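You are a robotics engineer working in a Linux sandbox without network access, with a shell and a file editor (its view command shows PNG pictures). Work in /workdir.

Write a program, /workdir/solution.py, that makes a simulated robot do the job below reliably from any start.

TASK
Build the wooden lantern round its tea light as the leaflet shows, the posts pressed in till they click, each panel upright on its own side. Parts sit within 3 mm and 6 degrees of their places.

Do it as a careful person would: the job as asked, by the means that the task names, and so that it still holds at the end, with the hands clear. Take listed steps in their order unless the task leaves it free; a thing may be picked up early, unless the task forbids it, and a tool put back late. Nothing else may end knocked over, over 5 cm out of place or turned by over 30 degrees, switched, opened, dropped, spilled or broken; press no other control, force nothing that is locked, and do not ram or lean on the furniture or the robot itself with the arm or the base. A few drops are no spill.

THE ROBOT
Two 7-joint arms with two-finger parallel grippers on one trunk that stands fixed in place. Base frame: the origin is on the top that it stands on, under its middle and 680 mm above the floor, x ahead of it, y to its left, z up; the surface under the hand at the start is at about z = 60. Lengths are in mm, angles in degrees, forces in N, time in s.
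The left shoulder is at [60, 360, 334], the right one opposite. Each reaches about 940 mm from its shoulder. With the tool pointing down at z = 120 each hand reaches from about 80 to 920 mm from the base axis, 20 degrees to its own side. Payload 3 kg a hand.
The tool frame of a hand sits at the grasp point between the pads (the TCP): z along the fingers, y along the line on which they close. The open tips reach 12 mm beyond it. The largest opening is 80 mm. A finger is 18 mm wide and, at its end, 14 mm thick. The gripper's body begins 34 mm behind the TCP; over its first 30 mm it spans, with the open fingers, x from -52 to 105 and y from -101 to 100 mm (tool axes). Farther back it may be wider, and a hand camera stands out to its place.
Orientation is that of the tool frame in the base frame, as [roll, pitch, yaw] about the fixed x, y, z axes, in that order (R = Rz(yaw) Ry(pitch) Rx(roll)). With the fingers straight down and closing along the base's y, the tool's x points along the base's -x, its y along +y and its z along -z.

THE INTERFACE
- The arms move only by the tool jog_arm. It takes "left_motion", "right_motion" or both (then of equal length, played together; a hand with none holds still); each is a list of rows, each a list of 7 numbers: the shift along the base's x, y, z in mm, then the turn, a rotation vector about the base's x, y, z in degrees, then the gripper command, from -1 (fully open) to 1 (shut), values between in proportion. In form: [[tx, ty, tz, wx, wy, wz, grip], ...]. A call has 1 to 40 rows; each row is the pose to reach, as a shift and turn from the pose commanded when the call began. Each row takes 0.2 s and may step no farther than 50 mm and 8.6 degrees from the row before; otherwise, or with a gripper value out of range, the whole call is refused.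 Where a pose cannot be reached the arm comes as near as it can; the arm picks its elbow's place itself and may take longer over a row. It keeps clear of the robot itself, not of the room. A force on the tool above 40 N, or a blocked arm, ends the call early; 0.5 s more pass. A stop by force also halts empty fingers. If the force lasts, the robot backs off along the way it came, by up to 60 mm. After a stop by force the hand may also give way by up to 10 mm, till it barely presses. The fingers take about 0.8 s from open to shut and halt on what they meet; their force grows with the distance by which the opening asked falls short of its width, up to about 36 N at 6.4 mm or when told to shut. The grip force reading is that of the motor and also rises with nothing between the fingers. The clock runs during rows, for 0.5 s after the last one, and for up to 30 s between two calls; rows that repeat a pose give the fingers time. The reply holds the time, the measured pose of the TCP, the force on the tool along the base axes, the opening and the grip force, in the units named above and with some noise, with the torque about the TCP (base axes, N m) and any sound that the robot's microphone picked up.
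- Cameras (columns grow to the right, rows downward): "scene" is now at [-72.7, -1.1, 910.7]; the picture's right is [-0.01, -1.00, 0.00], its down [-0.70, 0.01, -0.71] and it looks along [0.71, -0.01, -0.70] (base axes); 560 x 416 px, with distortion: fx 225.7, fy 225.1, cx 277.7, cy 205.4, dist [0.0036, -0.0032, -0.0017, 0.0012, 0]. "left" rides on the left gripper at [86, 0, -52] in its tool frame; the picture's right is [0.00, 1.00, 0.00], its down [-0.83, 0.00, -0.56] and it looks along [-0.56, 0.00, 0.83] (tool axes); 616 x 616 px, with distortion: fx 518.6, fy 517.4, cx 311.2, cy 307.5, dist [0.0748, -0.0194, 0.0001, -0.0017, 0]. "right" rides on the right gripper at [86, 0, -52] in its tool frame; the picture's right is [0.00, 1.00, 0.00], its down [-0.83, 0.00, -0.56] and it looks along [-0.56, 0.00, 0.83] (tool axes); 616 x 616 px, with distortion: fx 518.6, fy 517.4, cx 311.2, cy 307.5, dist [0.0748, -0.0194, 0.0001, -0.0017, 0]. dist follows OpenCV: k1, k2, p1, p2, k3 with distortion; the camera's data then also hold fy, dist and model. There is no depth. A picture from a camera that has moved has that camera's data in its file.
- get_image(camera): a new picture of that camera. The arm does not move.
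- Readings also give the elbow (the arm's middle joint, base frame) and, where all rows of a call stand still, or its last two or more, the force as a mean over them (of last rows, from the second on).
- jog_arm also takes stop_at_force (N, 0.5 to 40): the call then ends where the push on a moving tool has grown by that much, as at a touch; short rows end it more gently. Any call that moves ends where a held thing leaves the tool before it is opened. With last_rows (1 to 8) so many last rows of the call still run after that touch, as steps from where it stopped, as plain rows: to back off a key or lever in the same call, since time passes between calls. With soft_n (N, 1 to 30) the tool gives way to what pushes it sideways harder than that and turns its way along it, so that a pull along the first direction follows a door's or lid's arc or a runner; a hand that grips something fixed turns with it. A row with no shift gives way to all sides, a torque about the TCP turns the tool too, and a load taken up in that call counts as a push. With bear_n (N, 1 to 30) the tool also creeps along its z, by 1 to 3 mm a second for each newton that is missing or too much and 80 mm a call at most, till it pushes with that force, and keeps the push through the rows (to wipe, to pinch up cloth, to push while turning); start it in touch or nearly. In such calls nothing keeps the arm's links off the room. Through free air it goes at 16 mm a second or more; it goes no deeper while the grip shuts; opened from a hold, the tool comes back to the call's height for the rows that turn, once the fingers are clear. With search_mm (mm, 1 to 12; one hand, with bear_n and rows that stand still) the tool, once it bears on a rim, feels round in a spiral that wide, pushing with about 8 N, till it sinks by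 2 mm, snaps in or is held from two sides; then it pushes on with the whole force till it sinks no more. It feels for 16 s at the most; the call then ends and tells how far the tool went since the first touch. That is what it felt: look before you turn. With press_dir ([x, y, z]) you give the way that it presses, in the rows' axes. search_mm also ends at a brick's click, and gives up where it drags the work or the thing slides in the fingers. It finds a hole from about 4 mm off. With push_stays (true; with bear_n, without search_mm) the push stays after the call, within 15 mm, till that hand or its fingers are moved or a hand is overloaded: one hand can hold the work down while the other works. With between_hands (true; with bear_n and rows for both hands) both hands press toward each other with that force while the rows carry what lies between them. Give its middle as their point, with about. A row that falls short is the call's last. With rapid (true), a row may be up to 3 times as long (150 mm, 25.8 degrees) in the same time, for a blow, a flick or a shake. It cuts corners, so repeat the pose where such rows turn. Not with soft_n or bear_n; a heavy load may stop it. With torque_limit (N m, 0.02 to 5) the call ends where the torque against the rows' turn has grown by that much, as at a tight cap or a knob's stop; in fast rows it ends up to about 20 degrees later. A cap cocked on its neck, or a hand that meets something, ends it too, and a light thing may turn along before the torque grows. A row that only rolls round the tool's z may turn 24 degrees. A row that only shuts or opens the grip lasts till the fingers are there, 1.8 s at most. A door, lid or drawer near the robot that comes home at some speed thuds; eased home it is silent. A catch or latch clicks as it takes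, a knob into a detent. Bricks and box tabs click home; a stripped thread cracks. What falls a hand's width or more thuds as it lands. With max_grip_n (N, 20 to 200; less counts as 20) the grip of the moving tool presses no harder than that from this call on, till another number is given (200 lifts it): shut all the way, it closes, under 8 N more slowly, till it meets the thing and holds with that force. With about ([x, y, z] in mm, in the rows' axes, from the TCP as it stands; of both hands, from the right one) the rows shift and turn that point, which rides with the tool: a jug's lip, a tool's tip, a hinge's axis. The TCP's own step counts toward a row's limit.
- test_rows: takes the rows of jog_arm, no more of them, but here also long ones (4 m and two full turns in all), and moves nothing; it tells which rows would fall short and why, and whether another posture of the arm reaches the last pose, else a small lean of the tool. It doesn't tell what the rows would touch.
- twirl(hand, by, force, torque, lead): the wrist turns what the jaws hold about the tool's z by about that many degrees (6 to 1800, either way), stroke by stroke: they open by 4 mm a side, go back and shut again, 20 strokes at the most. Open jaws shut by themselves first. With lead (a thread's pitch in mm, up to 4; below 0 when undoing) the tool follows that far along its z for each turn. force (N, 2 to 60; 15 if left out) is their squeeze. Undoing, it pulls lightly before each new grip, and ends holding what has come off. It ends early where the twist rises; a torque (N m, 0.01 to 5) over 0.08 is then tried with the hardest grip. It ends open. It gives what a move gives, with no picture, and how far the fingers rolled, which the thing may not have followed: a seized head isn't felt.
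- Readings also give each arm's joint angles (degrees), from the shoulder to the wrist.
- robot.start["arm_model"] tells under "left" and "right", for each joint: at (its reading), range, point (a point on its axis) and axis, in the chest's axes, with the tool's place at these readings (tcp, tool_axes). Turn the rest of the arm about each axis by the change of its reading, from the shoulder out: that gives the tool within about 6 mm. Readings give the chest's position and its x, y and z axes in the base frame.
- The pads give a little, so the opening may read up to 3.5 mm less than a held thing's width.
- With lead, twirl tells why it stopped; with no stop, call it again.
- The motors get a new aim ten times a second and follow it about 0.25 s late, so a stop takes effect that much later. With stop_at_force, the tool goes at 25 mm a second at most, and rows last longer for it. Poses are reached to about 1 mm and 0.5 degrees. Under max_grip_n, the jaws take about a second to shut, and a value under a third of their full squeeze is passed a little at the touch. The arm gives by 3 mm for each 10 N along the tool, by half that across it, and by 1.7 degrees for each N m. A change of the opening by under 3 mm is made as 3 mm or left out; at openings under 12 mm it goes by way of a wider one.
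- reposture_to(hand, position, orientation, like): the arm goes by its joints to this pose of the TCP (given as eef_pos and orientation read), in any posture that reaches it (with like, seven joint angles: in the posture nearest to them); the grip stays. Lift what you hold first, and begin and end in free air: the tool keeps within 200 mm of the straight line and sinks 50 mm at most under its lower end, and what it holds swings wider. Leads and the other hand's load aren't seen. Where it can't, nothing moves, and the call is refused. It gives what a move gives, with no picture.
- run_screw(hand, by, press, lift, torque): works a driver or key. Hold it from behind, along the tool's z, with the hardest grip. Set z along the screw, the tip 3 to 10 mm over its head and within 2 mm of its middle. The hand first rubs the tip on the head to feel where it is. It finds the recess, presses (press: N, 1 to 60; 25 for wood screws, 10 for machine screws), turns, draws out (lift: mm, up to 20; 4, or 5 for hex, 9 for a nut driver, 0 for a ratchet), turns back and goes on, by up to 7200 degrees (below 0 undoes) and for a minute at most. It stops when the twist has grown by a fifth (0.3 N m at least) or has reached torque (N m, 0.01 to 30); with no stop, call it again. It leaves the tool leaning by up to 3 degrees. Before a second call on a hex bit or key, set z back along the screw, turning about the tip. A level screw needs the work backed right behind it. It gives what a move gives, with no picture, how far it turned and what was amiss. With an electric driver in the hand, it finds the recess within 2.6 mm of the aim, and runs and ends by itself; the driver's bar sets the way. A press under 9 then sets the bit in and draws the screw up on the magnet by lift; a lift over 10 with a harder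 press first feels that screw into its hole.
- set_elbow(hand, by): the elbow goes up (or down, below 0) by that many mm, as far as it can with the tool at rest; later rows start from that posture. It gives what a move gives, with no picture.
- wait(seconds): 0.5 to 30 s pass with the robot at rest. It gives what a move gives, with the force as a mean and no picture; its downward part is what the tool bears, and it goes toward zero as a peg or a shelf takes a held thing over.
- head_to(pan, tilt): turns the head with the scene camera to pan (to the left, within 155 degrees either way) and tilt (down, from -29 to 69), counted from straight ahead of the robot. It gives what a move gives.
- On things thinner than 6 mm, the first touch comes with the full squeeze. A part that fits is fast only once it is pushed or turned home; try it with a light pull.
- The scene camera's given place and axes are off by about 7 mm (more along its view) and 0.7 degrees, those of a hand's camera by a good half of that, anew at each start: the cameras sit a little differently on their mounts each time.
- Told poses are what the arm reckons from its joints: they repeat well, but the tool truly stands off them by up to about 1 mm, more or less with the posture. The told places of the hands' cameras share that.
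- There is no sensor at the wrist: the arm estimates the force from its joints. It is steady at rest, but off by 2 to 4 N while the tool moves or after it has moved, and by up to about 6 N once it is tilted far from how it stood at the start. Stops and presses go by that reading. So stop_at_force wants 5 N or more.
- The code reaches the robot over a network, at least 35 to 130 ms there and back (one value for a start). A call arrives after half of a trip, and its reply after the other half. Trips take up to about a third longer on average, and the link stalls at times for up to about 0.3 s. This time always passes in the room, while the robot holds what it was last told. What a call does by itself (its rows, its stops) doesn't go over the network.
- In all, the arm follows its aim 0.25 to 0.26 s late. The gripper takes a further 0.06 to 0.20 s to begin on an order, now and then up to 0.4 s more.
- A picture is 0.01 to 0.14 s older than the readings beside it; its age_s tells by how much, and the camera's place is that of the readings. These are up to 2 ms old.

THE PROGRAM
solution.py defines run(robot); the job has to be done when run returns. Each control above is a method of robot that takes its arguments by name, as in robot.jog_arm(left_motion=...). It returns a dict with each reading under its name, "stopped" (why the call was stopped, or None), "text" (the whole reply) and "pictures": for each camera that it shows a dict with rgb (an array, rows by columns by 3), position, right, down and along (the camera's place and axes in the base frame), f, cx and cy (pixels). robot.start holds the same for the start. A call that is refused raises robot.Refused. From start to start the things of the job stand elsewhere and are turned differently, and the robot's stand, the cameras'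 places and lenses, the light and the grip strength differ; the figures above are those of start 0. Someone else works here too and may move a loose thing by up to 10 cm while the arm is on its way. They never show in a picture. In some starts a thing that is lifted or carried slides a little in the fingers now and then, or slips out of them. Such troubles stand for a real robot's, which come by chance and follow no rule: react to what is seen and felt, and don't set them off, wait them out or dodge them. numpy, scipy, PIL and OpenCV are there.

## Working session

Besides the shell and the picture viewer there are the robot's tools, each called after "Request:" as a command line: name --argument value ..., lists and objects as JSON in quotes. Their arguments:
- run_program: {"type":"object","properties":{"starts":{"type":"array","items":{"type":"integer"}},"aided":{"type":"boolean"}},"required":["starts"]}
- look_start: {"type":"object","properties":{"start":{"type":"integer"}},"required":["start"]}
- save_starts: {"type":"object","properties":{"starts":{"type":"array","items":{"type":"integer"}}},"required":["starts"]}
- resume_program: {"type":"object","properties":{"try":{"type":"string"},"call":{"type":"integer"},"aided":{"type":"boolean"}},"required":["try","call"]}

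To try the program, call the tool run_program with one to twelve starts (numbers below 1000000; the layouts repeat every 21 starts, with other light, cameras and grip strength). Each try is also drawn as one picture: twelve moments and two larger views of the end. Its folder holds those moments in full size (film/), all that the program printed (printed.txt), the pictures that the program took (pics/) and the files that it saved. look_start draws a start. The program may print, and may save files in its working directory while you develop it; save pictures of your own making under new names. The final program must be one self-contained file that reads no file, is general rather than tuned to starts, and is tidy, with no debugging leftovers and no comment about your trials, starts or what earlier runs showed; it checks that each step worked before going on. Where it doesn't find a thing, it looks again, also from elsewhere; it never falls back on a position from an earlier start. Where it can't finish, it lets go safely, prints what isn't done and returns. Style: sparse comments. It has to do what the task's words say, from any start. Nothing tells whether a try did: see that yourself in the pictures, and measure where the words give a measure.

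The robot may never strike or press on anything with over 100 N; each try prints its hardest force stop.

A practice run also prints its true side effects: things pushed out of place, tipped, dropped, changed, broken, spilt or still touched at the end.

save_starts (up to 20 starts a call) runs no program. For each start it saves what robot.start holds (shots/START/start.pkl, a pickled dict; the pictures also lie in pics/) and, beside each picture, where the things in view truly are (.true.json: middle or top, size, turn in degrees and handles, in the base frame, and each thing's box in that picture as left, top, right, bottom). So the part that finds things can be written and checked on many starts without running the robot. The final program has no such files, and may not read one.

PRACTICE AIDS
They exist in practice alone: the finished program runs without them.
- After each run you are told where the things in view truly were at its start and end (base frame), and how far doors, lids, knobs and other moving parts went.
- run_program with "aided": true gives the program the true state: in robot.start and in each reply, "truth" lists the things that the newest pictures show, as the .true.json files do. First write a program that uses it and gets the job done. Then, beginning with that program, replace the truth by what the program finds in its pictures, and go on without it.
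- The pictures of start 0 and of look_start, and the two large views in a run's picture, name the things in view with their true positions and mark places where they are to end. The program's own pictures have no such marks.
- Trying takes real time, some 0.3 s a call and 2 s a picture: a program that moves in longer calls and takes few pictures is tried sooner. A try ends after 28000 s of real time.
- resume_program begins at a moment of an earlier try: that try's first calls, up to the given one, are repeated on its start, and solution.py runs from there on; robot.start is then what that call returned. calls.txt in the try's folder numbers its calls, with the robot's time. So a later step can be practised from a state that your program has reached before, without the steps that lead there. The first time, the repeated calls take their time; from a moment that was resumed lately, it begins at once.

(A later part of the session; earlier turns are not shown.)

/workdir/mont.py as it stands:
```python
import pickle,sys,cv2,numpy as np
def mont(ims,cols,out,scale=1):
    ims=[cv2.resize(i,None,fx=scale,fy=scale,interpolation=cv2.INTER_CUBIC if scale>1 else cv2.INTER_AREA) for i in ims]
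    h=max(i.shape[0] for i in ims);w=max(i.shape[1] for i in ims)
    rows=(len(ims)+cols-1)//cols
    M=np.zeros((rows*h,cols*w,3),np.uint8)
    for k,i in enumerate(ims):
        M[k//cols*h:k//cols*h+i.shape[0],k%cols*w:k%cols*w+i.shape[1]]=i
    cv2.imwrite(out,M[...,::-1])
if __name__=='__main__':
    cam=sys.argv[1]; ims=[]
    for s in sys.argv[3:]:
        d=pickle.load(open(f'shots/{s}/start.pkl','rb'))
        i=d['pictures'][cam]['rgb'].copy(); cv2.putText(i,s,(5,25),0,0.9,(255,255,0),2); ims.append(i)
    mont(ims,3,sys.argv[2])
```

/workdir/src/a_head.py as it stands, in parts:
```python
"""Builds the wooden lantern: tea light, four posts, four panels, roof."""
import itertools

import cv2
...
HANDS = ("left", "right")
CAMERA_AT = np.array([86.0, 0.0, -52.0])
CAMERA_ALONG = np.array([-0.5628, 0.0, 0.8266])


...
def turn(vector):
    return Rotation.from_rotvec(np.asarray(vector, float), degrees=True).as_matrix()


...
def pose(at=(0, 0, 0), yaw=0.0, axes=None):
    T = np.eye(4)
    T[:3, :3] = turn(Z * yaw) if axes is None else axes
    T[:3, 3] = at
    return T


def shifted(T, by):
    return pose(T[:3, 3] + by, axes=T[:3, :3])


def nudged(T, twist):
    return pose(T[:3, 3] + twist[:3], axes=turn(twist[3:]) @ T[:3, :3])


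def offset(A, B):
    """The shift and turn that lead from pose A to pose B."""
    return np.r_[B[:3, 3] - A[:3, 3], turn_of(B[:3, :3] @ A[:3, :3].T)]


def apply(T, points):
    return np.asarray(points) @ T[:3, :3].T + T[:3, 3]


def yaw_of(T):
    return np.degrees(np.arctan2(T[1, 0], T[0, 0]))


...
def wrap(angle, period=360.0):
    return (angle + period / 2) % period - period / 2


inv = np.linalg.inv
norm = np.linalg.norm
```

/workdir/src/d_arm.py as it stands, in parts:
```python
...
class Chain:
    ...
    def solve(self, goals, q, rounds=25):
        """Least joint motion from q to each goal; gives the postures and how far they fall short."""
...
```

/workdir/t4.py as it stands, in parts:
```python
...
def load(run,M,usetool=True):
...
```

```bash
cd /workdir && cat > src/b_shapes.py <<'E'


# ---------------------------------------------------------------- shapes of the things

def rectangle(a, b=None, at=(0, 0)):
    b = a if b is None else b
    return np.array([[a, b], [-a, b], [-a, -b], [a, -b]], float) + at


def circle(radius, at=(0, 0), n=32):
    a = np.arange(n) * 2 * np.pi / n
    return radius * np.c_[np.cos(a), np.sin(a)] + at


def rounded(half, radius):
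    arc = circle(radius, n=12)
    return np.vstack([np.roll(arc, -3 * k, 0)[:4] + c for k, c in enumerate(rectangle(half - radius))])


def outward(outline):
    step = np.roll(outline, -1, 0) - outline
    return np.c_[step[:, 1], -step[:, 0], np.zeros(len(step))] / norm(step, axis=1)[:, None]


def level(outline, z):
    return np.c_[outline, np.full(len(outline), float(z))]


def lattice(xs, ys, zs):
    return np.array(list(itertools.product(xs, ys, zs)), float)


class Shape:
    """Edge samples to fit, colour tests to search by, boxes that hide, and points to keep clear of."""

    def __init__(self, period, spacing=4.0, hides_itself=False):
        self.period, self.spacing, self.hides_itself = period, spacing, hides_itself
        self.edges = np.zeros((0, 13))  # point, direction, normals of the two faces, whether only seen as an outline
        self.boxes = np.zeros((0, 6))  # middle, half size
        self.cloud = np.zeros((0, 3))
        self.tests = []

    def edge(self, a, b, face, other, rim_only=False):
        a, b = np.asarray(a, float), np.asarray(b, float)
        length = norm(b - a)
        n = max(1, round(length / self.spacing))
        rows = [np.r_[a + (b - a) * (k + 1) / (n + 1), (b - a) / length, face, other, rim_only] for k in range(n)]
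        self.edges = np.vstack([self.edges, rows])

    def ring(self, outline, z, face=Z):
        corners = level(outline, z)
        for a, b, side in zip(corners, np.roll(corners, -1, 0), outward(outline)):
            self.edge(a, b, side, face)

    def hole(self, outline, z, face=Z):
        corners = level(outline, z)
        for a, b in zip(corners, np.roll(corners, -1, 0)):
            self.edge(a, b, face, face)

    def prism(self, outline, low, high, smooth=False):
        self.ring(outline, high)
        self.ring(outline, low, -Z)
        sides = outward(outline)
        for p, side, before in zip(outline, sides, np.roll(sides, 1, 0)):
            self.edge([*p, low], [*p, high], side, before, smooth)

    def box(self, a, b, low, high, at=(0, 0), solid=True):
        row = np.array([*at, (low + high) / 2, a, b, (high - low) / 2])
        self.boxes = np.vstack([self.boxes, row])
        if solid:
            grid = lattice(*(np.linspace(-1, 1, 2 + int(half / 6)) for half in row[3:]))
            self.cloud = np.vstack([self.cloud, row[:3] + grid[np.abs(grid).max(1) == 1] * row[3:]])

    def drum(self, radius, low, high):
        self.box(0.68 * radius, 0.68 * radius, low, high, solid=False)
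        self.cloud = np.vstack([self.cloud] + [level(circle(radius, n=12), z) for z in (low, high)])

    def test(self, channel, inside, outside, low, high, floor=0.4):
        """The channel's mean at `inside`, less that at `outside`, should rise from `low` to `high`."""
        self.tests.append((channel, inside, outside, low, high, floor))

    def joined(self, other, T):
        both, R = Shape(360, hides_itself=True), T[:3, :3]
        turned = (other.edges[:, 3:12].reshape(-1, 3) @ R.T).reshape(-1, 9)
        both.edges = np.vstack([self.edges, np.c_[apply(T, other.edges[:, :3]), turned, other.edges[:, 12]]])
        both.boxes = np.vstack([self.boxes, np.c_[apply(T, other.boxes[:, :3]), other.boxes[:, 3:] @ np.abs(R.T)]])
        both.cloud = np.vstack([self.cloud, apply(T, other.cloud)])
        return both


PITCH, BASE_TOP, RECESS_FLOOR = 42.0, 12.0, 8.0
TENON, POST_BODY_TOP, POST_LENGTH, PANEL_HEIGHT = 8.0, 98.0, 106.0, 89.0
CORNERS = rectangle(PITCH)
NOWHERE = np.zeros((0, 3))
PANELS = ("fir", "house", "star", "heart")


def base_shape():
    s = Shape(90)
    s.ring(rounded(57.9, 5), BASE_TOP - 0.8)
    for c in CORNERS:
        s.hole(rectangle(5.7, at=c), BASE_TOP)
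    s.hole(circle(20.4), BASE_TOP)
    s.box(57, 57, 0, BASE_TOP - 1)
    plate = level(circle(44, n=8), BASE_TOP)[::2]
    s.test("warm", plate, level(circle(75, n=4), 0), 0.0, 0.12)
    s.test("bright", level(circle(4, n=4), BASE_TOP), plate, -0.5, -0.2)
    s.test("bright", plate, level(CORNERS, BASE_TOP), 0.05, 0.3)
    return s


def roof_shape():
    s = Shape(90)
    s.ring(rounded(57.9, 5), 6)
    for c in CORNERS:
        s.hole(circle(4.6, c, 8), 6.6)
    s.prism(circle(12, n=16), 17.6, 30, True)
    s.box(57, 57, 0, 6)
    s.drum(12, 17.6, 34)
    plate = level(circle(46, n=4), 6)
    s.test("warm", plate, level(circle(75, n=4), 0), 0.0, 0.12)
    s.test("bright", plate, level(circle(4, n=4), 27), 0.15, 0.45, 0.2)
    s.test("bright", plate, level(CORNERS, 6), 0.0, 0.2)
    return s


def light_shape():
    s = Shape(0)
    s.prism(circle(19), 0, 16.8, True)
    s.drum(19, 0, 17)
    s.box(3, 3, 17, 36)
    top = level(circle(14, n=8), 17)
    s.test("bright", top, level(circle(28, n=8), 0), -0.15, 0.05)
    s.test("warm", np.array([[0, 0, 26.0]]), top, 0.0, 0.15)
    s.test("warm", NOWHERE, top, -0.4, -0.25)
    return s


def post_shape():
    s = Shape(90, 6.0, True)
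    for c in rectangle(5.7):
        s.prism(rectangle(3.3, at=c), TENON, POST_BODY_TOP - 0.7)
        s.box(3.3, 3.3, TENON, POST_BODY_TOP - 0.7, c, solid=False)
    s.box(5, 5, 0, POST_BODY_TOP, solid=False)
    s.box(3, 3, POST_BODY_TOP, POST_LENGTH)
    s.cloud = np.vstack([s.cloud, lattice((-9, 9), (-9, 9), np.linspace(TENON, POST_BODY_TOP, 10))])
    core = lattice([0], [0], (30, 60, 93))
    s.test("bright", lattice((-24, 24), (-24, 24), [93]), core, 0.1, 0.5, 0.1)
    s.test("warm", core, NOWHERE, 0.25, 0.45, 0.1)
    return s


def panel_shape(name):
    s = Shape(180)
    s.prism(rectangle(36.5, 2), 0, PANEL_HEIGHT)
    s.box(36.5, 2, 0, PANEL_HEIGHT)
    s.test(name, lattice((-31, -25, 25, 31), [0], (33, 57, 84)), NOWHERE, 0.1, 0.8, 0.0)
    return s


def panel_holder_shape():
    s = Shape(180, 8.0, True)
    for y in (-16.65, 16.65):
        s.prism(rectangle(100, 13.35, (0, y)), 0, 22)
        s.box(100, 13.35, 0, 22, (0, y))
    s.test("warm", lattice(range(-90, 91, 30), (-18, 18), [22]), lattice((-114, 114), (-18, 18), [0]), 0.1, 0.35, 0.2)
    return s


def post_holder_shape():
    s = Shape(90, 6.0)
    s.prism(rectangle(55), 0, 21)
    for c in rectangle(30):
        s.hole(circle(13.5, c, 12), 21)
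    s.box(55, 55, 0, 21)
    wood = level(np.vstack([circle(45, n=4), [0, 0]]), 21)
    s.test("warm", wood, level(circle(75, n=4), 0), 0.2, 0.4, 0.2)
    s.test("bright", wood, level(rectangle(30), 21), 0.1, 0.4, 0.2)
    return s


def leaflet_shape():
    s = Shape(360, 20.0)
    corners = np.array([[-210, -96.5, 0], [210, -96.5, 0], [210, 56, 266], [-210, 56, 266]])
    face = np.array([0, -0.87, 0.5])
    for a, b in zip(corners, np.roll(corners, -1, 0)):
        s.edge(a, b, face, face)
    for f in np.arange(6) / 6:
        s.box(205, 85 - 96 * (f + 1 / 6) + 14, 266 * f, 266 * (f + 1 / 6), (0, 56 * (f + 1 / 6) + 4), solid=False)
    grid = lattice(np.linspace(-1, 1, 19), np.linspace(-1, 1, 7), np.linspace(0, 1, 13))
    x, y, f = grid[np.abs(grid[:, :2]).max(1) == 1].T
    s.cloud = np.c_[212 * x, 56 * f + y * (98 - 96 * f), 268 * f]
    return s


def fingers_shape(opening):
    s = Shape(360, 2.5)
    for side in (-1, 1):
        y = side * (opening / 2 + np.array([2, 8, 9.3, 14.2, 7.5, 14]))
        s.edge([9, y[0], 9.8], [9, y[1], 9.8], X, X)
        s.edge([9, y[2], -7], [9, y[2], 8.8], X, X)
        s.edge([9, y[3], -7], [9, y[3], 8.8], X, X)
        s.box(9.5, 7.5, -10, 11.5, (0, y[4]))
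        s.box(10.5, 13.5, -34, -10, (0, y[5]))
    return s


SHAPES = {"base": base_shape(), "roof": roof_shape(), "tea light": light_shape(), "post": post_shape(),
          "panel holder": panel_holder_shape(), "post holder": post_holder_shape(), "leaflet": leaflet_shape(),
          **{name: panel_shape(name) for name in PANELS}}
E
cat > src/c_vision.py <<'E'


# ---------------------------------------------------------------- pictures

class Thing:
    def __init__(self, kind, T, shape=None):
        self.kind, self.T, self.shape = kind, T, shape or SHAPES[kind]

    @property
    def at(self):
        return self.T[:3, 3]


def ramp(value, low, high):
    return np.clip((value - low) / (high - low), 0, 1)


class View:
    """One picture of a hand's camera; `mount` is the shared estimate of how that camera sits off its told place."""

    def __init__(self, picture, tool, opening, mount):
        self.image = picture["rgb"].astype(np.float32)
        self.focal = np.array([picture["f"], picture.get("fy", picture["f"])])
        self.middle = np.array([picture["cx"], picture["cy"]])
        self.lens = np.asarray(picture.get("dist", np.zeros(5)), float)
        self.told, self.mount, self.slack = tool @ CAMERA, mount, np.zeros(6)
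        self.fingers = Thing("fingers", tool, fingers_shape(opening))

    @property
    def T(self):
        return self.told @ nudged(np.eye(4), self.mount + self.slack)

    def rays(self, points):
        T = self.T.astype(points.dtype)
        c = (points - T[:3, 3]) @ T[:3, :3]
        depth = np.maximum(c[..., 2], 1)
        return np.clip(c[..., 0] / depth, -1.6, 1.6), np.clip(c[..., 1] / depth, -1.6, 1.6), depth

    def project(self, points):
        x, y, depth = self.rays(points)
        (k1, k2, p1, p2, k3), (fx, fy), (cx, cy) = self.lens.tolist(), self.focal.tolist(), self.middle.tolist()
        r2 = x * x + y * y
        radial = 1 + r2 * (k1 + r2 * (k2 + r2 * k3))
        u = (x * radial + 2 * p1 * x * y + p2 * (r2 + 2 * x * x)) * fx + cx
        v = (y * radial + 2 * p2 * x * y + p1 * (r2 + 2 * y * y)) * fy + cy
        height, width = self.image.shape[:2]
        return np.stack([u, v], -1), (depth > 20) & (u > 4) & (v > 4) & (u < width - 5) & (v < height - 5)

    @functools.cached_property
    def channels(self):
        """Colour measures, and under "grain" the local edge direction as a doubled angle."""
        soft = cv2.GaussianBlur(self.image, (0, 0), 1.0)
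        r, g, b = np.log(soft + 8).transpose(2, 0, 1)
        red, blue, grey = r - g, b - g, soft.mean(2)
        dx, dy = (cv2.Sobel(soft, cv2.CV_32F, k, 1 - k) / (8 * grey[..., None] + 200) for k in (1, 0))
        grain = cv2.GaussianBlur(np.dstack([(dx * dx - dy * dy).sum(2), 2 * (dx * dy).sum(2)]), (0, 0), 1.6)
        free = np.ones(grey.shape, np.float32)
        for box in self.fingers.shape.boxes:
            corners = apply(self.fingers.T, box[:3] + lattice(*[(-1, 1)] * 3) * (box[3:] + 0.5))
            cv2.fillConvexPoly(free, cv2.convexHull(self.project(corners)[0].astype(np.int32)), 0)
        return {"grain": grain / (norm(grain, axis=2, keepdims=True) + 0.02 ** 2), "free": free,
                "bright": np.log(grey + 8), "warm": np.clip(r - b, -0.2, 0.8),
                "fir": ramp(red, 0.0, -0.12) * ramp(blue, -0.15, -0.28),
                "house": ramp(red, -0.03, -0.14) * ramp(blue, 0.04, 0.16),
                "star": ramp(red, 0.42, 0.32) * ramp(red, -0.05, 0.0) * ramp(blue + red / 2, -0.36, -0.52),
                "heart": ramp(red + blue, 0.12, 0.32) * ramp(red, 0.3, 0.45)}

    def hidden(self, points, things, grow):
        eye = self.T[:3, 3]
        blocked = np.zeros(len(points), bool)
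        for thing in things:
            back = inv(thing.T)
            start = apply(back, points)[:, None]
            ray = apply(back, eye) - start + 1e-9
            centre, half = thing.shape.boxes[:, :3], thing.shape.boxes[:, 3:] + grow
            a, b = (centre - half - start) / ray, (centre + half - start) / ray
            near, far = np.minimum(a, b).max(2), np.maximum(a, b).min(2)
            blocked |= ((near < far) & (far > 0) & (near < 1)).any(1)
        return blocked

    def visible_edges(self, thing, others):
        edges = thing.shape.edges
        ray = apply(inv(thing.T), self.T[:3, 3]) - edges[:, :3]
        one, two = (edges[:, 6:9] * ray).sum(1) > 0, (edges[:, 9:12] * ray).sum(1) > 0
        edges = edges[np.where(edges[:, 12] > 0, one != two, one | two) & self.project(apply(thing.T, edges[:, :3]))[1]]
        points = apply(thing.T, edges[:, :3])
        keep = ~self.hidden(points, [o for o in [*others, self.fingers] if o is not thing], 0.7)
        if thing.shape.hides_itself:
            keep &= ~self.hidden(points, [thing], -0.2)
        return edges[keep]


class Scan:
    """The contrast found along the normal of each edge sample of a thing that a view should show."""

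    def __init__(self, view, thing, edges, reach):
        self.points = apply(thing.T, edges[:, :3])
        pixels = view.project(self.points)[0]
        along = view.project(self.points + 0.1 * edges[:, 3:6] @ thing.T[:3, :3].T)[0] - pixels
        along /= norm(along, axis=1)[:, None] + 1e-9
        across = np.c_[-along[:, 1], along[:, 0]]
        self.rate = np.stack([((view.project(self.points + 0.1 * axis)[0] - pixels) * across).sum(1) * 10
                              for axis in np.eye(3)], 1)
        self.rows = twist_rows(self.rate, self.points - thing.at)
        self.steps = np.arange(-reach - 3, reach + 3.01, 0.5)
        grid = (pixels[:, None, None] + across[:, None, None] * self.steps[:, None, None]
                + along[:, None, None] * np.arange(-2, 3)[:, None]).astype(np.float32).reshape(len(pixels), -1, 2)
        strip = cv2.remap(view.image, grid, None, cv2.INTER_LINEAR, borderMode=cv2.BORDER_REPLICATE)
        strip = strip.reshape(len(pixels), -1, 5, 3).mean(2)
        self.slope = norm(gaussian_filter1d(strip, 1.3, axis=1, order=1, mode="nearest"), axis=2) * 2
        self.contrast = self.slope / (gaussian_filter1d(strip.mean(2), 4, axis=1, mode="nearest") + 25)
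        left, mid, right = self.slope[:, :-2], self.slope[:, 1:-1], self.slope[:, 2:]
        self.peaks = ((mid > left) & (mid >= right)) * ramp(self.contrast[:, 1:-1], 0.02, 0.07)
        self.places = self.steps[1:-1] + 0.25 * (left - right) / np.minimum(left - 2 * mid + right, -1e-6)

    def nearest(self, reach):
        """How far off the best edge near each sample lies, in pixels, and how much it counts."""
        near = np.exp(-0.5 * np.minimum((self.places / reach) ** 2, 50))
        best = np.arange(len(self.points)), (self.peaks * np.minimum(self.contrast[:, 1:-1], 0.4) * near).argmax(1)
        misses = np.where(self.peaks[best] > 0, self.places[best], 0)
        return misses, self.peaks[best] * np.clip(1 - (misses / (1.5 * reach)) ** 2, 0, 1) ** 2

    def agreement(self, twists, blur):
        """How many samples would lie on an edge after each of these small moves."""
        hits = np.minimum(gaussian_filter1d(self.peaks, 2 * blur, axis=1) * 5 * blur, 1)
        index = np.rint(2 * (twists @ self.rows.T - self.steps[1])).astype(int).clip(0, hits.shape[1] - 1)
        return hits[np.arange(len(hits)), index].sum(1)


def twist_rows(rate, arms):
    return np.c_[rate, np.radians(np.cross(arms, rate))]


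def sightings(views, thing, others):
    pairs = [(view, view.visible_edges(thing, others)) for view in views]
    return [(view, edges) for view, edges in pairs if len(edges) > 5]


def snap(views, thing, others, twists):
    """Moves the thing by whichever of the twists lays its edges best on those in the pictures."""
    votes = -1e-3 * norm(twists, axis=1)
    for view, edges in sightings(views, thing, others):
        edges = edges[::1 + len(edges) // 300]
        reach = min(np.abs(twists @ Scan(view, thing, edges, 1).rows.T).max(), 90)
        votes += Scan(view, thing, edges, np.ceil(reach)).agreement(twists, max(1.0, reach / 14))
    thing.T = nudged(thing.T, twists[votes.argmax()])


def flat_twists(shift, angle, n=15):
    steps = np.linspace(-shift, shift, n)
    grid = lattice(steps, steps, np.linspace(-angle, angle, 9 if angle else 1))
    return np.c_[grid[:, :2], np.zeros((len(grid), 3)), grid[:, 2]]


def fit(views, thing, others, spread, axes=np.eye(3), reaches=(3, 2, 1.5, 1.2), anchor=None):
    """Lays the thing's edges on the pictures; `spread` is how far it may be from `anchor` in mm and degrees."""
    anchor = thing.T if anchor is None else anchor
    frame = np.kron(np.eye(2), axes)
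    prior = frame @ np.diag(1 / np.square(spread)) @ frame.T
    seen = sightings(views, thing, others)
    for reach in reaches:
        H, b = prior.copy(), prior @ offset(thing.T, anchor)
        for view, edges in seen:
            scan = Scan(view, thing, edges, np.ceil(2 * reach))
            misses, weights = scan.nearest(reach)
            H += scan.rows.T @ (scan.rows * weights[:, None])
            b += scan.rows.T @ (weights * misses)
        thing.T = nudged(thing.T, np.linalg.solve(H, b))


def match(views, thing, others):
    """The share of the thing's edge samples that lie on an edge, and how many should be in sight."""
    weights = [Scan(view, thing, edges, 3).nearest(1.5)[1] for view, edges in sightings(views, thing, others)]
    count = sum(map(len, weights))
    return sum(map(np.sum, weights)) / max(count, 1), count


def colour_match(views, thing, others):
    def mean(channel, points):
        points, values = apply(thing.T, points), []
        for view in views if len(points) else ():
            pixels, inside = view.project(points)
            inside &= ~view.hidden(points, [o for o in [*others, view.fingers] if o is not thing], -1.0)
            u, v = np.rint(pixels[inside]).astype(int).T
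            values += list(view.channels[channel][v, u])
        return np.mean(values) if values else np.nan if len(points) else 0.0

    factors = [floor + (1 - floor) * ramp(mean(channel, inside) - mean(channel, outside), low, high)
               for channel, inside, outside, low, high, floor in thing.shape.tests]
    return np.prod(np.nan_to_num(factors, nan=0.8))


def calibrate(views, things):
    """Fits the cameras' mounts and the things on the table together; gives how far the table lies off."""
    mounts = list({id(view.mount): view.mount for view in views}.values())
    blocks = np.arange(6 * (len(mounts) + len(views) + len(things))).reshape(-1, 6) + 1
    at = dict(zip(map(id, [*mounts, *views, *things]), blocks))
    seen = [(thing, *pair) for thing in things for pair in sightings(views, thing, things)]
    seen += [(view.fingers, *pair) for view in views for pair in sightings([view], view.fingers, [])]
    rise = 0.0
    for reach in (10, 10, 8, 6, 5, 4, 3, 2, 2, 1.5, 1.2, 1.2):
        H, b = np.zeros((blocks.size + 1,) * 2), np.zeros(blocks.size + 1)
        for thing, view, edges in seen:
            fingers = thing is view.fingers
            scan = Scan(view, thing, edges, np.ceil(2 * reach * (1 + fingers)))
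            misses, weights = scan.nearest(reach * (1 + fingers * (reach > 3)))
            R = view.told[:3, :3]
            camera = -twist_rows(scan.rate @ R, (scan.points - view.T[:3, 3]) @ R)
            index, J = at[id(view.mount)], camera
            if not fingers:
                index, J = np.r_[index, at[id(view)], at[id(thing)], 0], np.c_[J, camera, scan.rows, scan.rate[:, 2]]
            H[np.ix_(index, index)] += J.T @ (J * weights[:, None])
            b[index] += J.T @ (weights * misses)
        priors = [(m, m, [3] * 3 + [0.5] * 3) for m in mounts] + [(v, v.slack, [0.25] * 3 + [0.03] * 3) for v in views]
        priors += [(t, np.zeros(6), [9, 9, 1e-3, 1e-3, 1e-3, 9]) for t in things]
        for owner, value, spread in priors:
            index = at[id(owner)]
            H[index, index] += 1 / np.square(spread)
            b[index] -= value / np.square(spread)
        H[0, 0] += 0.01
        step = np.linalg.solve(H, b)
        for owner, value, _ in priors[:len(mounts) + len(views)]:
            value += step[at[id(owner)]]
        for thing in things:
            thing.T = nudged(shifted(thing.T, Z * step[0]), step[at[id(thing)]])
        rise += step[0]
    return rise


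class Ground:
    """The pictures laid onto level planes over a piece of the table, to search for a shape at every place and turn."""

    def __init__(self, views, low, high, cell=3.0):
        self.views, self.low, self.high, self.cell = views, np.array(low, float), np.array(high, float), cell

    def lay(self, z):
        if z not in self.laid:
            points = np.dstack([self.x, self.y, np.full_like(self.x, z)])
            self.laid[z] = []
            for view in self.views:
                pixels, inside = view.project(points)
                if inside.any():
                    window = tuple(slice(k.min(), k.max() + 1) for k in np.nonzero(inside))
                    pixels = np.ascontiguousarray(pixels[window])
                    free = inside[window] * cv2.remap(view.channels["free"], pixels, None, cv2.INTER_NEAREST)
                    self.laid[z].append((view, window, pixels, free, view.rays(points[window])))
        return self.laid[z]

    def layer(self, z, what):
        """At height z: a colour channel by its name, or the response to edges that run along a direction."""
        if (z, what) not in self.layers:
            total, count = np.zeros_like(self.x), np.full_like(self.x, 1e-3)
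            for view, window, pixels, free, (x, y, _) in self.lay(z):
                value = cv2.remap(view.channels[what if isinstance(what, str) else "grain"], pixels, None, cv2.INTER_LINEAR)
                if not isinstance(what, str):
                    a, b, c = (np.array(what) @ view.T[:3, :3]).tolist()
                    u, v = a - c * x, b - c * y
                    value = (value[..., 0] * (v * v - u * u) - value[..., 1] * 2 * u * v) / (u * u + v * v + 1e-6)
                    value = np.maximum(value, 0) ** 2
                total[window] += value * free
                count[window] += free
            self.layers[z, what] = total / (count if isinstance(what, str) else count + 0.15)
        return self.layers[z, what]

    def mean(self, points, whats):
        total = np.zeros(self.size, np.float32)
        for (x, y, z), what in zip(points, whats):
            i, j = round(x / self.cell) + self.pad, round(y / self.cell) + self.pad
            total += self.layer(3 * round(z / 3), what)[i:i + self.size[0], j:j + self.size[1]]
        return total / max(len(points), 1)

    def search(self, shape, rest, period, count=4):
        """The best scores and poses of a shape that lies as `rest` but for its place and its turn about z."""
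        R = rest[:3, :3]
        marks = shape.edges[(np.maximum(shape.edges[:, 6:9] @ R[2], shape.edges[:, 9:12] @ R[2]) > 0.3)
                            & (shape.edges[:, 12] == 0)]
        marks = marks[::1 + len(marks) // 70]
        radius = norm(apply(rest, marks[:, :3])[:, :2], axis=1).max()
        self.pad, self.laid, self.layers = int((radius + 60) / self.cell), {}, {}
        self.size = tuple(((self.high - self.low) / self.cell).astype(int))
        self.x, self.y = np.meshgrid(*((low + self.cell * np.arange(-self.pad, n + self.pad)).astype(np.float32)
                                       for low, n in zip(self.low, self.size)), indexing="ij")
        best, best_yaw = np.zeros(self.size, np.float32), np.zeros(self.size)
        for yaw in np.arange(0, period + 1e-3, min(10, np.degrees(1.4 * self.cell / radius))):
            T = pose(yaw=yaw) @ rest
            d = marks[:, 3:6] @ T[:3, :3].T
            d = d * np.where(d[:, 2] + 1e-3 * d[:, 1] < 0, -1, 1)[:, None]
            heading = np.round(np.arctan2(d[:, 1], d[:, 0]) * 8 / np.pi) * np.pi / 8
            flat = np.hypot(d[:, 0], d[:, 1])
            ways = np.c_[flat * np.cos(heading), flat * np.sin(heading), d[:, 2]].round(1)
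            score = self.mean(apply(T, marks[:, :3]), map(tuple, ways))
            for channel, inside, outside, low, high, floor in shape.tests:
                names = itertools.repeat(channel)
                contrast = self.mean(apply(T, inside), names) - self.mean(apply(T, outside), names)
                score *= floor + (1 - floor) * ramp(contrast, low, high)
            best_yaw[score > best] = yaw
            best = np.maximum(best, score)
        cells = np.argwhere((best == maximum_filter(best, 9)) & (best > 0.02))
        cells = sorted(map(tuple, cells), key=lambda c: -best[c])[:count]
        return [(best[c], pose([*(self.low + self.cell * np.array(c)), 0], best_yaw[c]) @ rest) for c in cells]
E
python - <<'E'
import re
s=open('/workdir/src/a_head.py').read()
s=s.replace('import itertools\n','import functools\nimport itertools\n')
s=s.replace('''CAMERA_AT = np.array([86.0, 0.0, -52.0])
CAMERA_ALONG = np.array([-0.5628, 0.0, 0.8266])
''','''CAMERA = np.array([[0, -0.8266, -0.5628, 86], [1, 0, 0, 0], [0, -0.5628, 0.8266, -52], [0, 0, 0, 1]])
DOWN = np.diag([-1.0, 1.0, -1.0])
''')
open('/workdir/src/a_head.py','w').write(s)
E
cat > lib.py <<'E'
import types,pickle,glob,time,sys,json,os,numpy as np,cv2
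from mont import mont
np.set_printoptions(precision=2,suppress=True,linewidth=190)
S=types.ModuleType('S'); exec(compile(''.join(open(f).read() for f in sorted(glob.glob('/workdir/src/[a-y]_*.py'))),'all','exec'),S.__dict__)
KIND={'lantern base':'base','battery tea light':'tea light','lantern roof':'roof','corner post':'post','panel holder':'panel holder','post holder':'post holder','leaflet':'leaflet',**{n+' panel':n for n in S.PANELS}}
def truth_things(tr):
    return [S.Thing(KIND[t['name']],S.pose([*t['centre'][:2],t['foot_top_z'][0]],t['yaw'])) for t in tr if t['name'] in KIND and abs(t['centre'][1])<560]
def survey(s):
    LOG,r,st=pickle.load(open(f'/workdir/runs/007_start{s}/survey.pkl','rb')); M={h:np.zeros(6) for h in S.HANDS}
    return [S.View(p,T,w,M[h]) for h,p,T,w,tr in LOG],M,truth_things(r['truth'] or LOG[0][4]),st
def draw(view,things,others=None,sc=1.5):
    im=cv2.resize(view.image.astype(np.uint8),None,fx=sc,fy=sc,interpolation=cv2.INTER_CUBIC)
    for t in things:
        for v,e in S.sightings([view],t,others if others is not None else things):
            sn=S.Scan(v,t,e,3); m,w=sn.nearest(1.5)
            for p,k in zip(view.project(sn.points)[0],w):
                cv2.circle(im,(int(round(((p[0]+.5)*sc-.5)*16)),int(round(((p[1]+.5)*sc-.5)*16))),14,(0,255,0) if k>.5 else (255,0,255),-1,cv2.LINE_AA,4)
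    return im[::-1,::-1].copy()
E
cat > ts.py <<'E'
from lib import *
for s in map(int,sys.argv[1:]):
    V,M,TT,st=survey(s); z=[t for t in TT if t.kind=='base'][0].at[2]
    print('==',s)
    for kind,h in [('base',0),('roof',0),('tea light',0),('post holder',0),('panel holder',0),('fir',4),('house',4),('star',4),('heart',4),('leaflet',0)]:
        t0=time.time(); G=S.Ground(V,(90,-480),(1000,480),4. if kind=='leaflet' else 3.); sh=S.SHAPES[kind]
        R=G.search(sh,S.pose([0,0,z+h]),sh.period,3); o=''
        for sc,T in R:
            c=[t for t in TT if t.kind==kind]
            if c:
                t=min(c,key=lambda t:np.linalg.norm(t.at-T[:3,3])); d=np.linalg.norm(t.at-T[:3,3]); o+=f' | {sc:.2f} d{d:.0f} a{S.wrap(S.yaw_of(T)-S.yaw_of(t.T),sh.period or 1):.0f}'
            else: o+=f' | {sc:.2f} {T[:2,3]}'
        print(f'{kind:13s}{time.time()-t0:.1f}s',o)
E
python ts.py 0 1 2
```

```text
== 0
base         0.6s  | 0.76 d1 a-1 | 0.41 d294 a7 | 0.26 d404 a4
roof         0.3s  | 0.63 d1 a1 | 0.59 d202 a35 | 0.35 d475 a-41
tea light    0.1s  | 0.77 d1 a0 | 0.27 d285 a0 | 0.25 d175 a0
post holder  0.2s  | 0.49 [ 804. -222.] | 0.21 [ 600. -180.] | 0.19 [ 771. -225.]
panel holder 0.3s  | 0.77 [ 642. -210.] | 0.73 [615. 204.] | 0.62 [585. 201.]
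fir          0.2s  | 0.80 d1 a3 | 0.30 d51 a-4 | 0.18 d43 a-89
house        0.2s  | 0.81 d2 a3 | 0.32 d53 a-4 | 0.13 d53 a-70
star         0.2s  | 0.77 d4 a1 | 0.26 d44 a-6 | 0.21 d40 a89
heart        0.2s  | 0.80 d2 a1 | 0.25 d54 a-6 | 0.14 d207 a54
leaflet      0.8s  | 0.67 [454. -40.] | 0.51 [450.  40.] | 0.49 [ 458. -112.]
== 1
base         0.5s  | 0.64 d4 a0 | 0.42 d191 a-12 | 0.23 d176 a27
roof         0.3s  | 0.65 d5 a-1 | 0.25 d183 a-41 | 0.20 d356 a8
tea light    0.1s  | 0.62 d5 a0 | 0.24 d228 a0 | 0.19 d213 a0
post holder  0.2s  | 0.59 [219. 147.] | 0.12 [261. 168.] | 0.11 [402. 186.]
panel holder 0.3s  | 0.73 [396. 135.] | 0.73 [ 456. -237.] | 0.59 [426. 144.]
fir          0.2s  | 0.72 d6 a1 | 0.38 d64 a1 | 0.24 d34 a-6
house        0.2s  | 0.73 d6 a1 | 0.38 d47 a1 | 0.11 d40 a-78
star         0.2s  | 0.75 d6 a-1 | 0.35 d43 a13 | 0.16 d52 a-80
heart        0.2s  | 0.73 d6 a-1 | 0.29 d54 a-14 | 0.20 d48 a-7
leaflet      0.9s  | 0.80 [618. -56.] | 0.52 [618. -96.] | 0.50 [ 618. -172.]
== 2
base         0.5s  | 0.70 d4 a1 | 0.31 d308 a-20 | 0.30 d308 a-14
roof         0.4s  | 0.62 d2 a1 | 0.30 d173 a4 | 0.27 d217 a-20
tea light    0.1s  | 0.68 d1 a0 | 0.29 d350 a0 | 0.23 d120 a0
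post holder  0.2s  | 0.48 [ 768. -216.] | 0.19 [ 585. -120.] | 0.14 [ 741. -201.]
panel holder 0.3s  | 0.73 [ 606. -168.] | 0.69 [618. 228.] | 0.58 [ 576. -159.]
fir          0.2s  | 0.68 d3 a1 | 0.25 d51 a-6 | 0.17 d42 a-78
house        0.2s  | 0.71 d2 a1 | 0.29 d50 a-19 | 0.12 d49 a-6
star         0.2s  | 0.77 d3 a-1 | 0.30 d56 a12 | 0.15 d40 a-80
heart        0.2s  | 0.80 d4 a-1 | 0.29 d48 a-8 | 0.17 d54 a5
leaflet      0.8s  | 0.68 [438.  12.] | 0.50 [438.  56.] | 0.49 [442. -96.]
```

```bash
cd /workdir && cat > ts.py <<'E'
from lib import *
for s in map(int,sys.argv[1:]):
    V,M,TT,st=survey(s); t0=time.time()
    G=S.Ground(V,(90,-420),(950,420),5.)
    for kind in ('base','roof'):
        print(s,kind,np.array([max([r[0] for r in G.search(S.SHAPES[kind],S.pose([0,0,z]),90,1)]+[0]) for z in range(-60,151,15)]),round(time.time()-t0,1))
E
python ts.py 0 1 2 3 5 9 15 20
```

```text
0 base [0.31 0.31 0.34 0.36 0.36 0.35 0.4  0.56 0.67 0.49 0.38 0.33 0.29 0.27 0.26] 1.4
0 roof [0.32 0.31 0.29 0.32 0.36 0.41 0.49 0.56 0.65 0.6  0.53 0.39 0.28 0.25 0.23] 3.1
1 base [0.28 0.35 0.44 0.64 0.59 0.38 0.34 0.32 0.28 0.26 0.25 0.23 0.2  0.18 0.19] 1.4
1 roof [0.26 0.34 0.46 0.53 0.6  0.53 0.38 0.3  0.21 0.24 0.21 0.22 0.18 0.16 0.15] 3.0
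2 base [0.26 0.28 0.29 0.3  0.27 0.35 0.46 0.54 0.66 0.62 0.47 0.44 0.38 0.31 0.28] 1.3
2 roof [0.25 0.26 0.29 0.31 0.32 0.36 0.4  0.57 0.65 0.59 0.55 0.43 0.3  0.27 0.19] 2.9
3 base [0.34 0.37 0.52 0.64 0.49 0.34 0.31 0.27 0.24 0.25 0.21 0.19 0.21 0.18 0.18] 1.3
3 roof [0.23 0.29 0.4  0.52 0.6  0.54 0.46 0.33 0.34 0.19 0.17 0.19 0.19 0.2  0.17] 3.0
5 base [0.27 0.31 0.44 0.61 0.67 0.46 0.34 0.29 0.26 0.24 0.26 0.2  0.23 0.21 0.2 ] 1.1
5 roof [0.36 0.42 0.58 0.63 0.65 0.59 0.5  0.35 0.32 0.27 0.24 0.19 0.22 0.22 0.21] 2.7
9 base [0.26 0.29 0.33 0.44 0.64 0.59 0.33 0.3  0.25 0.28 0.22 0.25 0.2  0.19 0.16] 1.3
9 roof [0.3  0.25 0.38 0.5  0.62 0.56 0.49 0.34 0.24 0.25 0.25 0.2  0.18 0.18 0.17] 3.0
15 base [0.31 0.32 0.32 0.34 0.35 0.4  0.45 0.52 0.43 0.37 0.33 0.3  0.25 0.25 0.26] 1.3
15 roof [0.24 0.29 0.3  0.36 0.38 0.48 0.59 0.62 0.59 0.49 0.39 0.33 0.27 0.23 0.22] 3.0
20 base [0.34 0.35 0.36 0.36 0.39 0.4  0.42 0.56 0.76 0.5  0.38 0.34 0.31 0.28 0.23] 1.2
20 roof [0.27 0.31 0.33 0.32 0.37 0.39 0.5  0.64 0.61 0.64 0.55 0.46 0.35 0.3  0.27] 2.7
```

```bash
cd /workdir && cat > src/e_world.py <<'E'


# ---------------------------------------------------------------- what is known of the table

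AREA = (90, -480), (1020, 480)
HOLDER_FLOOR = {"post": 5.0, **{name: 4.0 for name in PANELS}}
FIRST_SEARCH = ("leaflet", "post holder", "panel holder", "panel holder", "base", "roof", "tea light", *PANELS)


def settle(views, thing, others, shift=5.0, angle=4.0):
    """Refines the place of a thing that rests on something; gives how well it then fits the pictures."""
    snap(views, thing, others, flat_twists(shift, angle))
    fit(views, thing, others, [4, 4, 0.4, 0.1, 0.1, 3])
    share, count = match(views, thing, others)
    return share * colour_match(views, thing, others) * min(count / 25, 1)


class World:
    def __init__(self):
        self.z, self.things = 0.0, []

    def all(self, kind):
        return [thing for thing in self.things if thing.kind == kind]

    def one(self, kind):
        return next(iter(self.all(kind)), None)

    def but(self, *left_out):
        return [thing for thing in self.things if thing not in left_out]

    def find_table(self, views):
        ground, heights = Ground(views, *AREA, 5.0), np.arange(-90, 181, 15.0)
        scores = [sum(score for kind in ("base", "roof")
                      for score, _ in ground.search(SHAPES[kind], pose(Z * z), 90, 1)) for z in heights]
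        self.z = heights[np.argmax(gaussian_filter1d(scores, 0.7))]

    def taken(self, thing, others):
        """Whether another thing already fills this place."""
        middle = apply(thing.T, thing.shape.cloud.mean(0))
        for other in others:
            low, high = other.shape.cloud.min(0), other.shape.cloud.max(0)
            local = apply(inv(other.T), middle)
            if (local > low - 4).all() and (local < high + 4).all():
                return True
        return False

    def find(self, views, kind, area=AREA, without=None):
        shape, others = SHAPES[kind], self.but(without)
        ground = Ground(views, *area, 4.0 if kind == "leaflet" else 3.0)
        best, best_score = None, 0.0
        for _, T in ground.search(shape, pose(Z * (self.z + HOLDER_FLOOR.get(kind, 0))), shape.period, 5):
            thing = Thing(kind, T)
            if not self.taken(thing, others):
                score = settle(views, thing, others)
                if score > best_score:
                    best, best_score = thing, score
        return best, best_score
E
cat > ts.py <<'E'
from lib import *
for s in map(int,sys.argv[1:]):
    V,M,TT,st=survey(s); t0=time.time(); W=S.World(); W.find_table(V); print('==',s,W.z,round(time.time()-t0,1))
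    for rnd in range(2):
        W.things=[]; o=''
        for kind in S.FIRST_SEARCH:
            t,sc=W.find(V,kind)
            if t: W.things.append(t)
            o+=f' {kind[:9]} {sc:.2f}'
        W.z+=S.calibrate(V,W.things)
        print(o,round(W.z,2),M['left'],M['right'],round(time.time()-t0,1))
    o=''
    for t in W.things:
        c=[k for k in TT if k.kind==t.kind]
        if c: k=min(c,key=lambda k:np.linalg.norm(t.at-k.at)); o+=f' {t.kind[:6]} {(t.at-k.at)[:2].round(1)} {S.wrap(S.yaw_of(t.T)-S.yaw_of(k.T),t.shape.period or .01):.1f}'
    print(o)
mont([draw(v,W.things+[v.fingers],sc=1) for v in V],3,'v/a.png',1)
E
python ts.py 0 1 2
```

```text
== 0 60.0 3.9
 leaflet 0.58 post hold 0.70 panel hol 0.77 panel hol 0.61 base 0.92 roof 0.97 tea light 0.80 fir 0.89 house 0.85 star 0.60 heart 0.67 59.38 [-0.21  0.78  0.85  0.07 -0.09  0.14] [ 1.9  -1.72  0.28 -0.02 -0.28  0.29] 9.1
 leaflet 0.67 post hold 0.78 panel hol 0.81 panel hol 0.79 base 0.93 roof 0.97 tea light 0.89 fir 0.94 house 0.91 star 0.84 heart 0.91 59.29 [-0.27  0.87  0.98  0.12 -0.07  0.14] [ 1.87 -1.54  0.09  0.08 -0.24  0.36] 14.7
 base [-0.6 -2.2] -0.5 roof [ 0.8 -2. ] 0.0 tea li [-1.7 -1.5] 0.0 fir [-2.  -1.4] 3.7 house [-0.4 -0.9] -0.8 star [-2.1 -4.2] 0.2 heart [-5.7 -4.2] 0.3
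== 1 0.0 3.8
 leaflet 0.65 post hold 0.62 panel hol 0.68 panel hol 0.56 base 0.53 roof 0.79 tea light 0.55 fir 0.82 house 0.86 star 0.85 heart 0.70 -1.69 [-1.41 -2.67  1.46  0.14 -0.25  0.08] [-1.13 -4.13  0.09  0.01  0.36 -0.57] 10.1
 leaflet 0.70 post hold 0.76 panel hol 0.87 panel hol 0.76 base 0.95 roof 0.95 tea light 0.89 fir 0.86 house 0.84 star 0.91 heart 0.80 -1.81 [-1.22 -2.76  1.36  0.11 -0.3   0.12] [-0.75 -3.98  0.29  0.05  0.31 -0.51] 16.5
 base [-0.8 -1.7] -0.4 roof [-0.4 -1.7] -0.0 tea li [-0.1 -0.8] 0.0 fir [ 0.5 -2.3] 1.2 house [ 0.5 -1.3] -0.6 star [2.8 0.7] -1.7 heart [-1.  -0.5] 0.1
== 2 60.0 3.6
 leaflet 0.67 post hold 0.67 panel hol 0.63 panel hol 0.62 base 0.70 roof 0.88 tea light 0.62 fir 0.72 house 0.72 star 0.73 heart 0.68 59.1 [ 0.91  0.2   5.89  0.12 -0.04  0.07] [-1.81 -2.78 -0.76 -0.07 -0.11 -0.15] 9.2
 leaflet 0.86 post hold 0.70 panel hol 0.79 panel hol 0.78 base 0.89 roof 0.94 tea light 0.89 fir 0.95 house 0.91 star 0.88 heart 0.85 59.07 [ 1.05  0.25  5.86  0.16 -0.11  0.05] [-1.5  -2.76 -1.01 -0.06 -0.23 -0.15] 15.2
 base [1.6 1.1] -0.1 roof [2.3 1.9] -0.2 tea li [1.  1.2] -0.0 fir [1.  1.6] -0.3 house [1.  0.9] -0.6 star [-1.6  1.3] 3.6 heart [1.1 0.5] -0.4
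```

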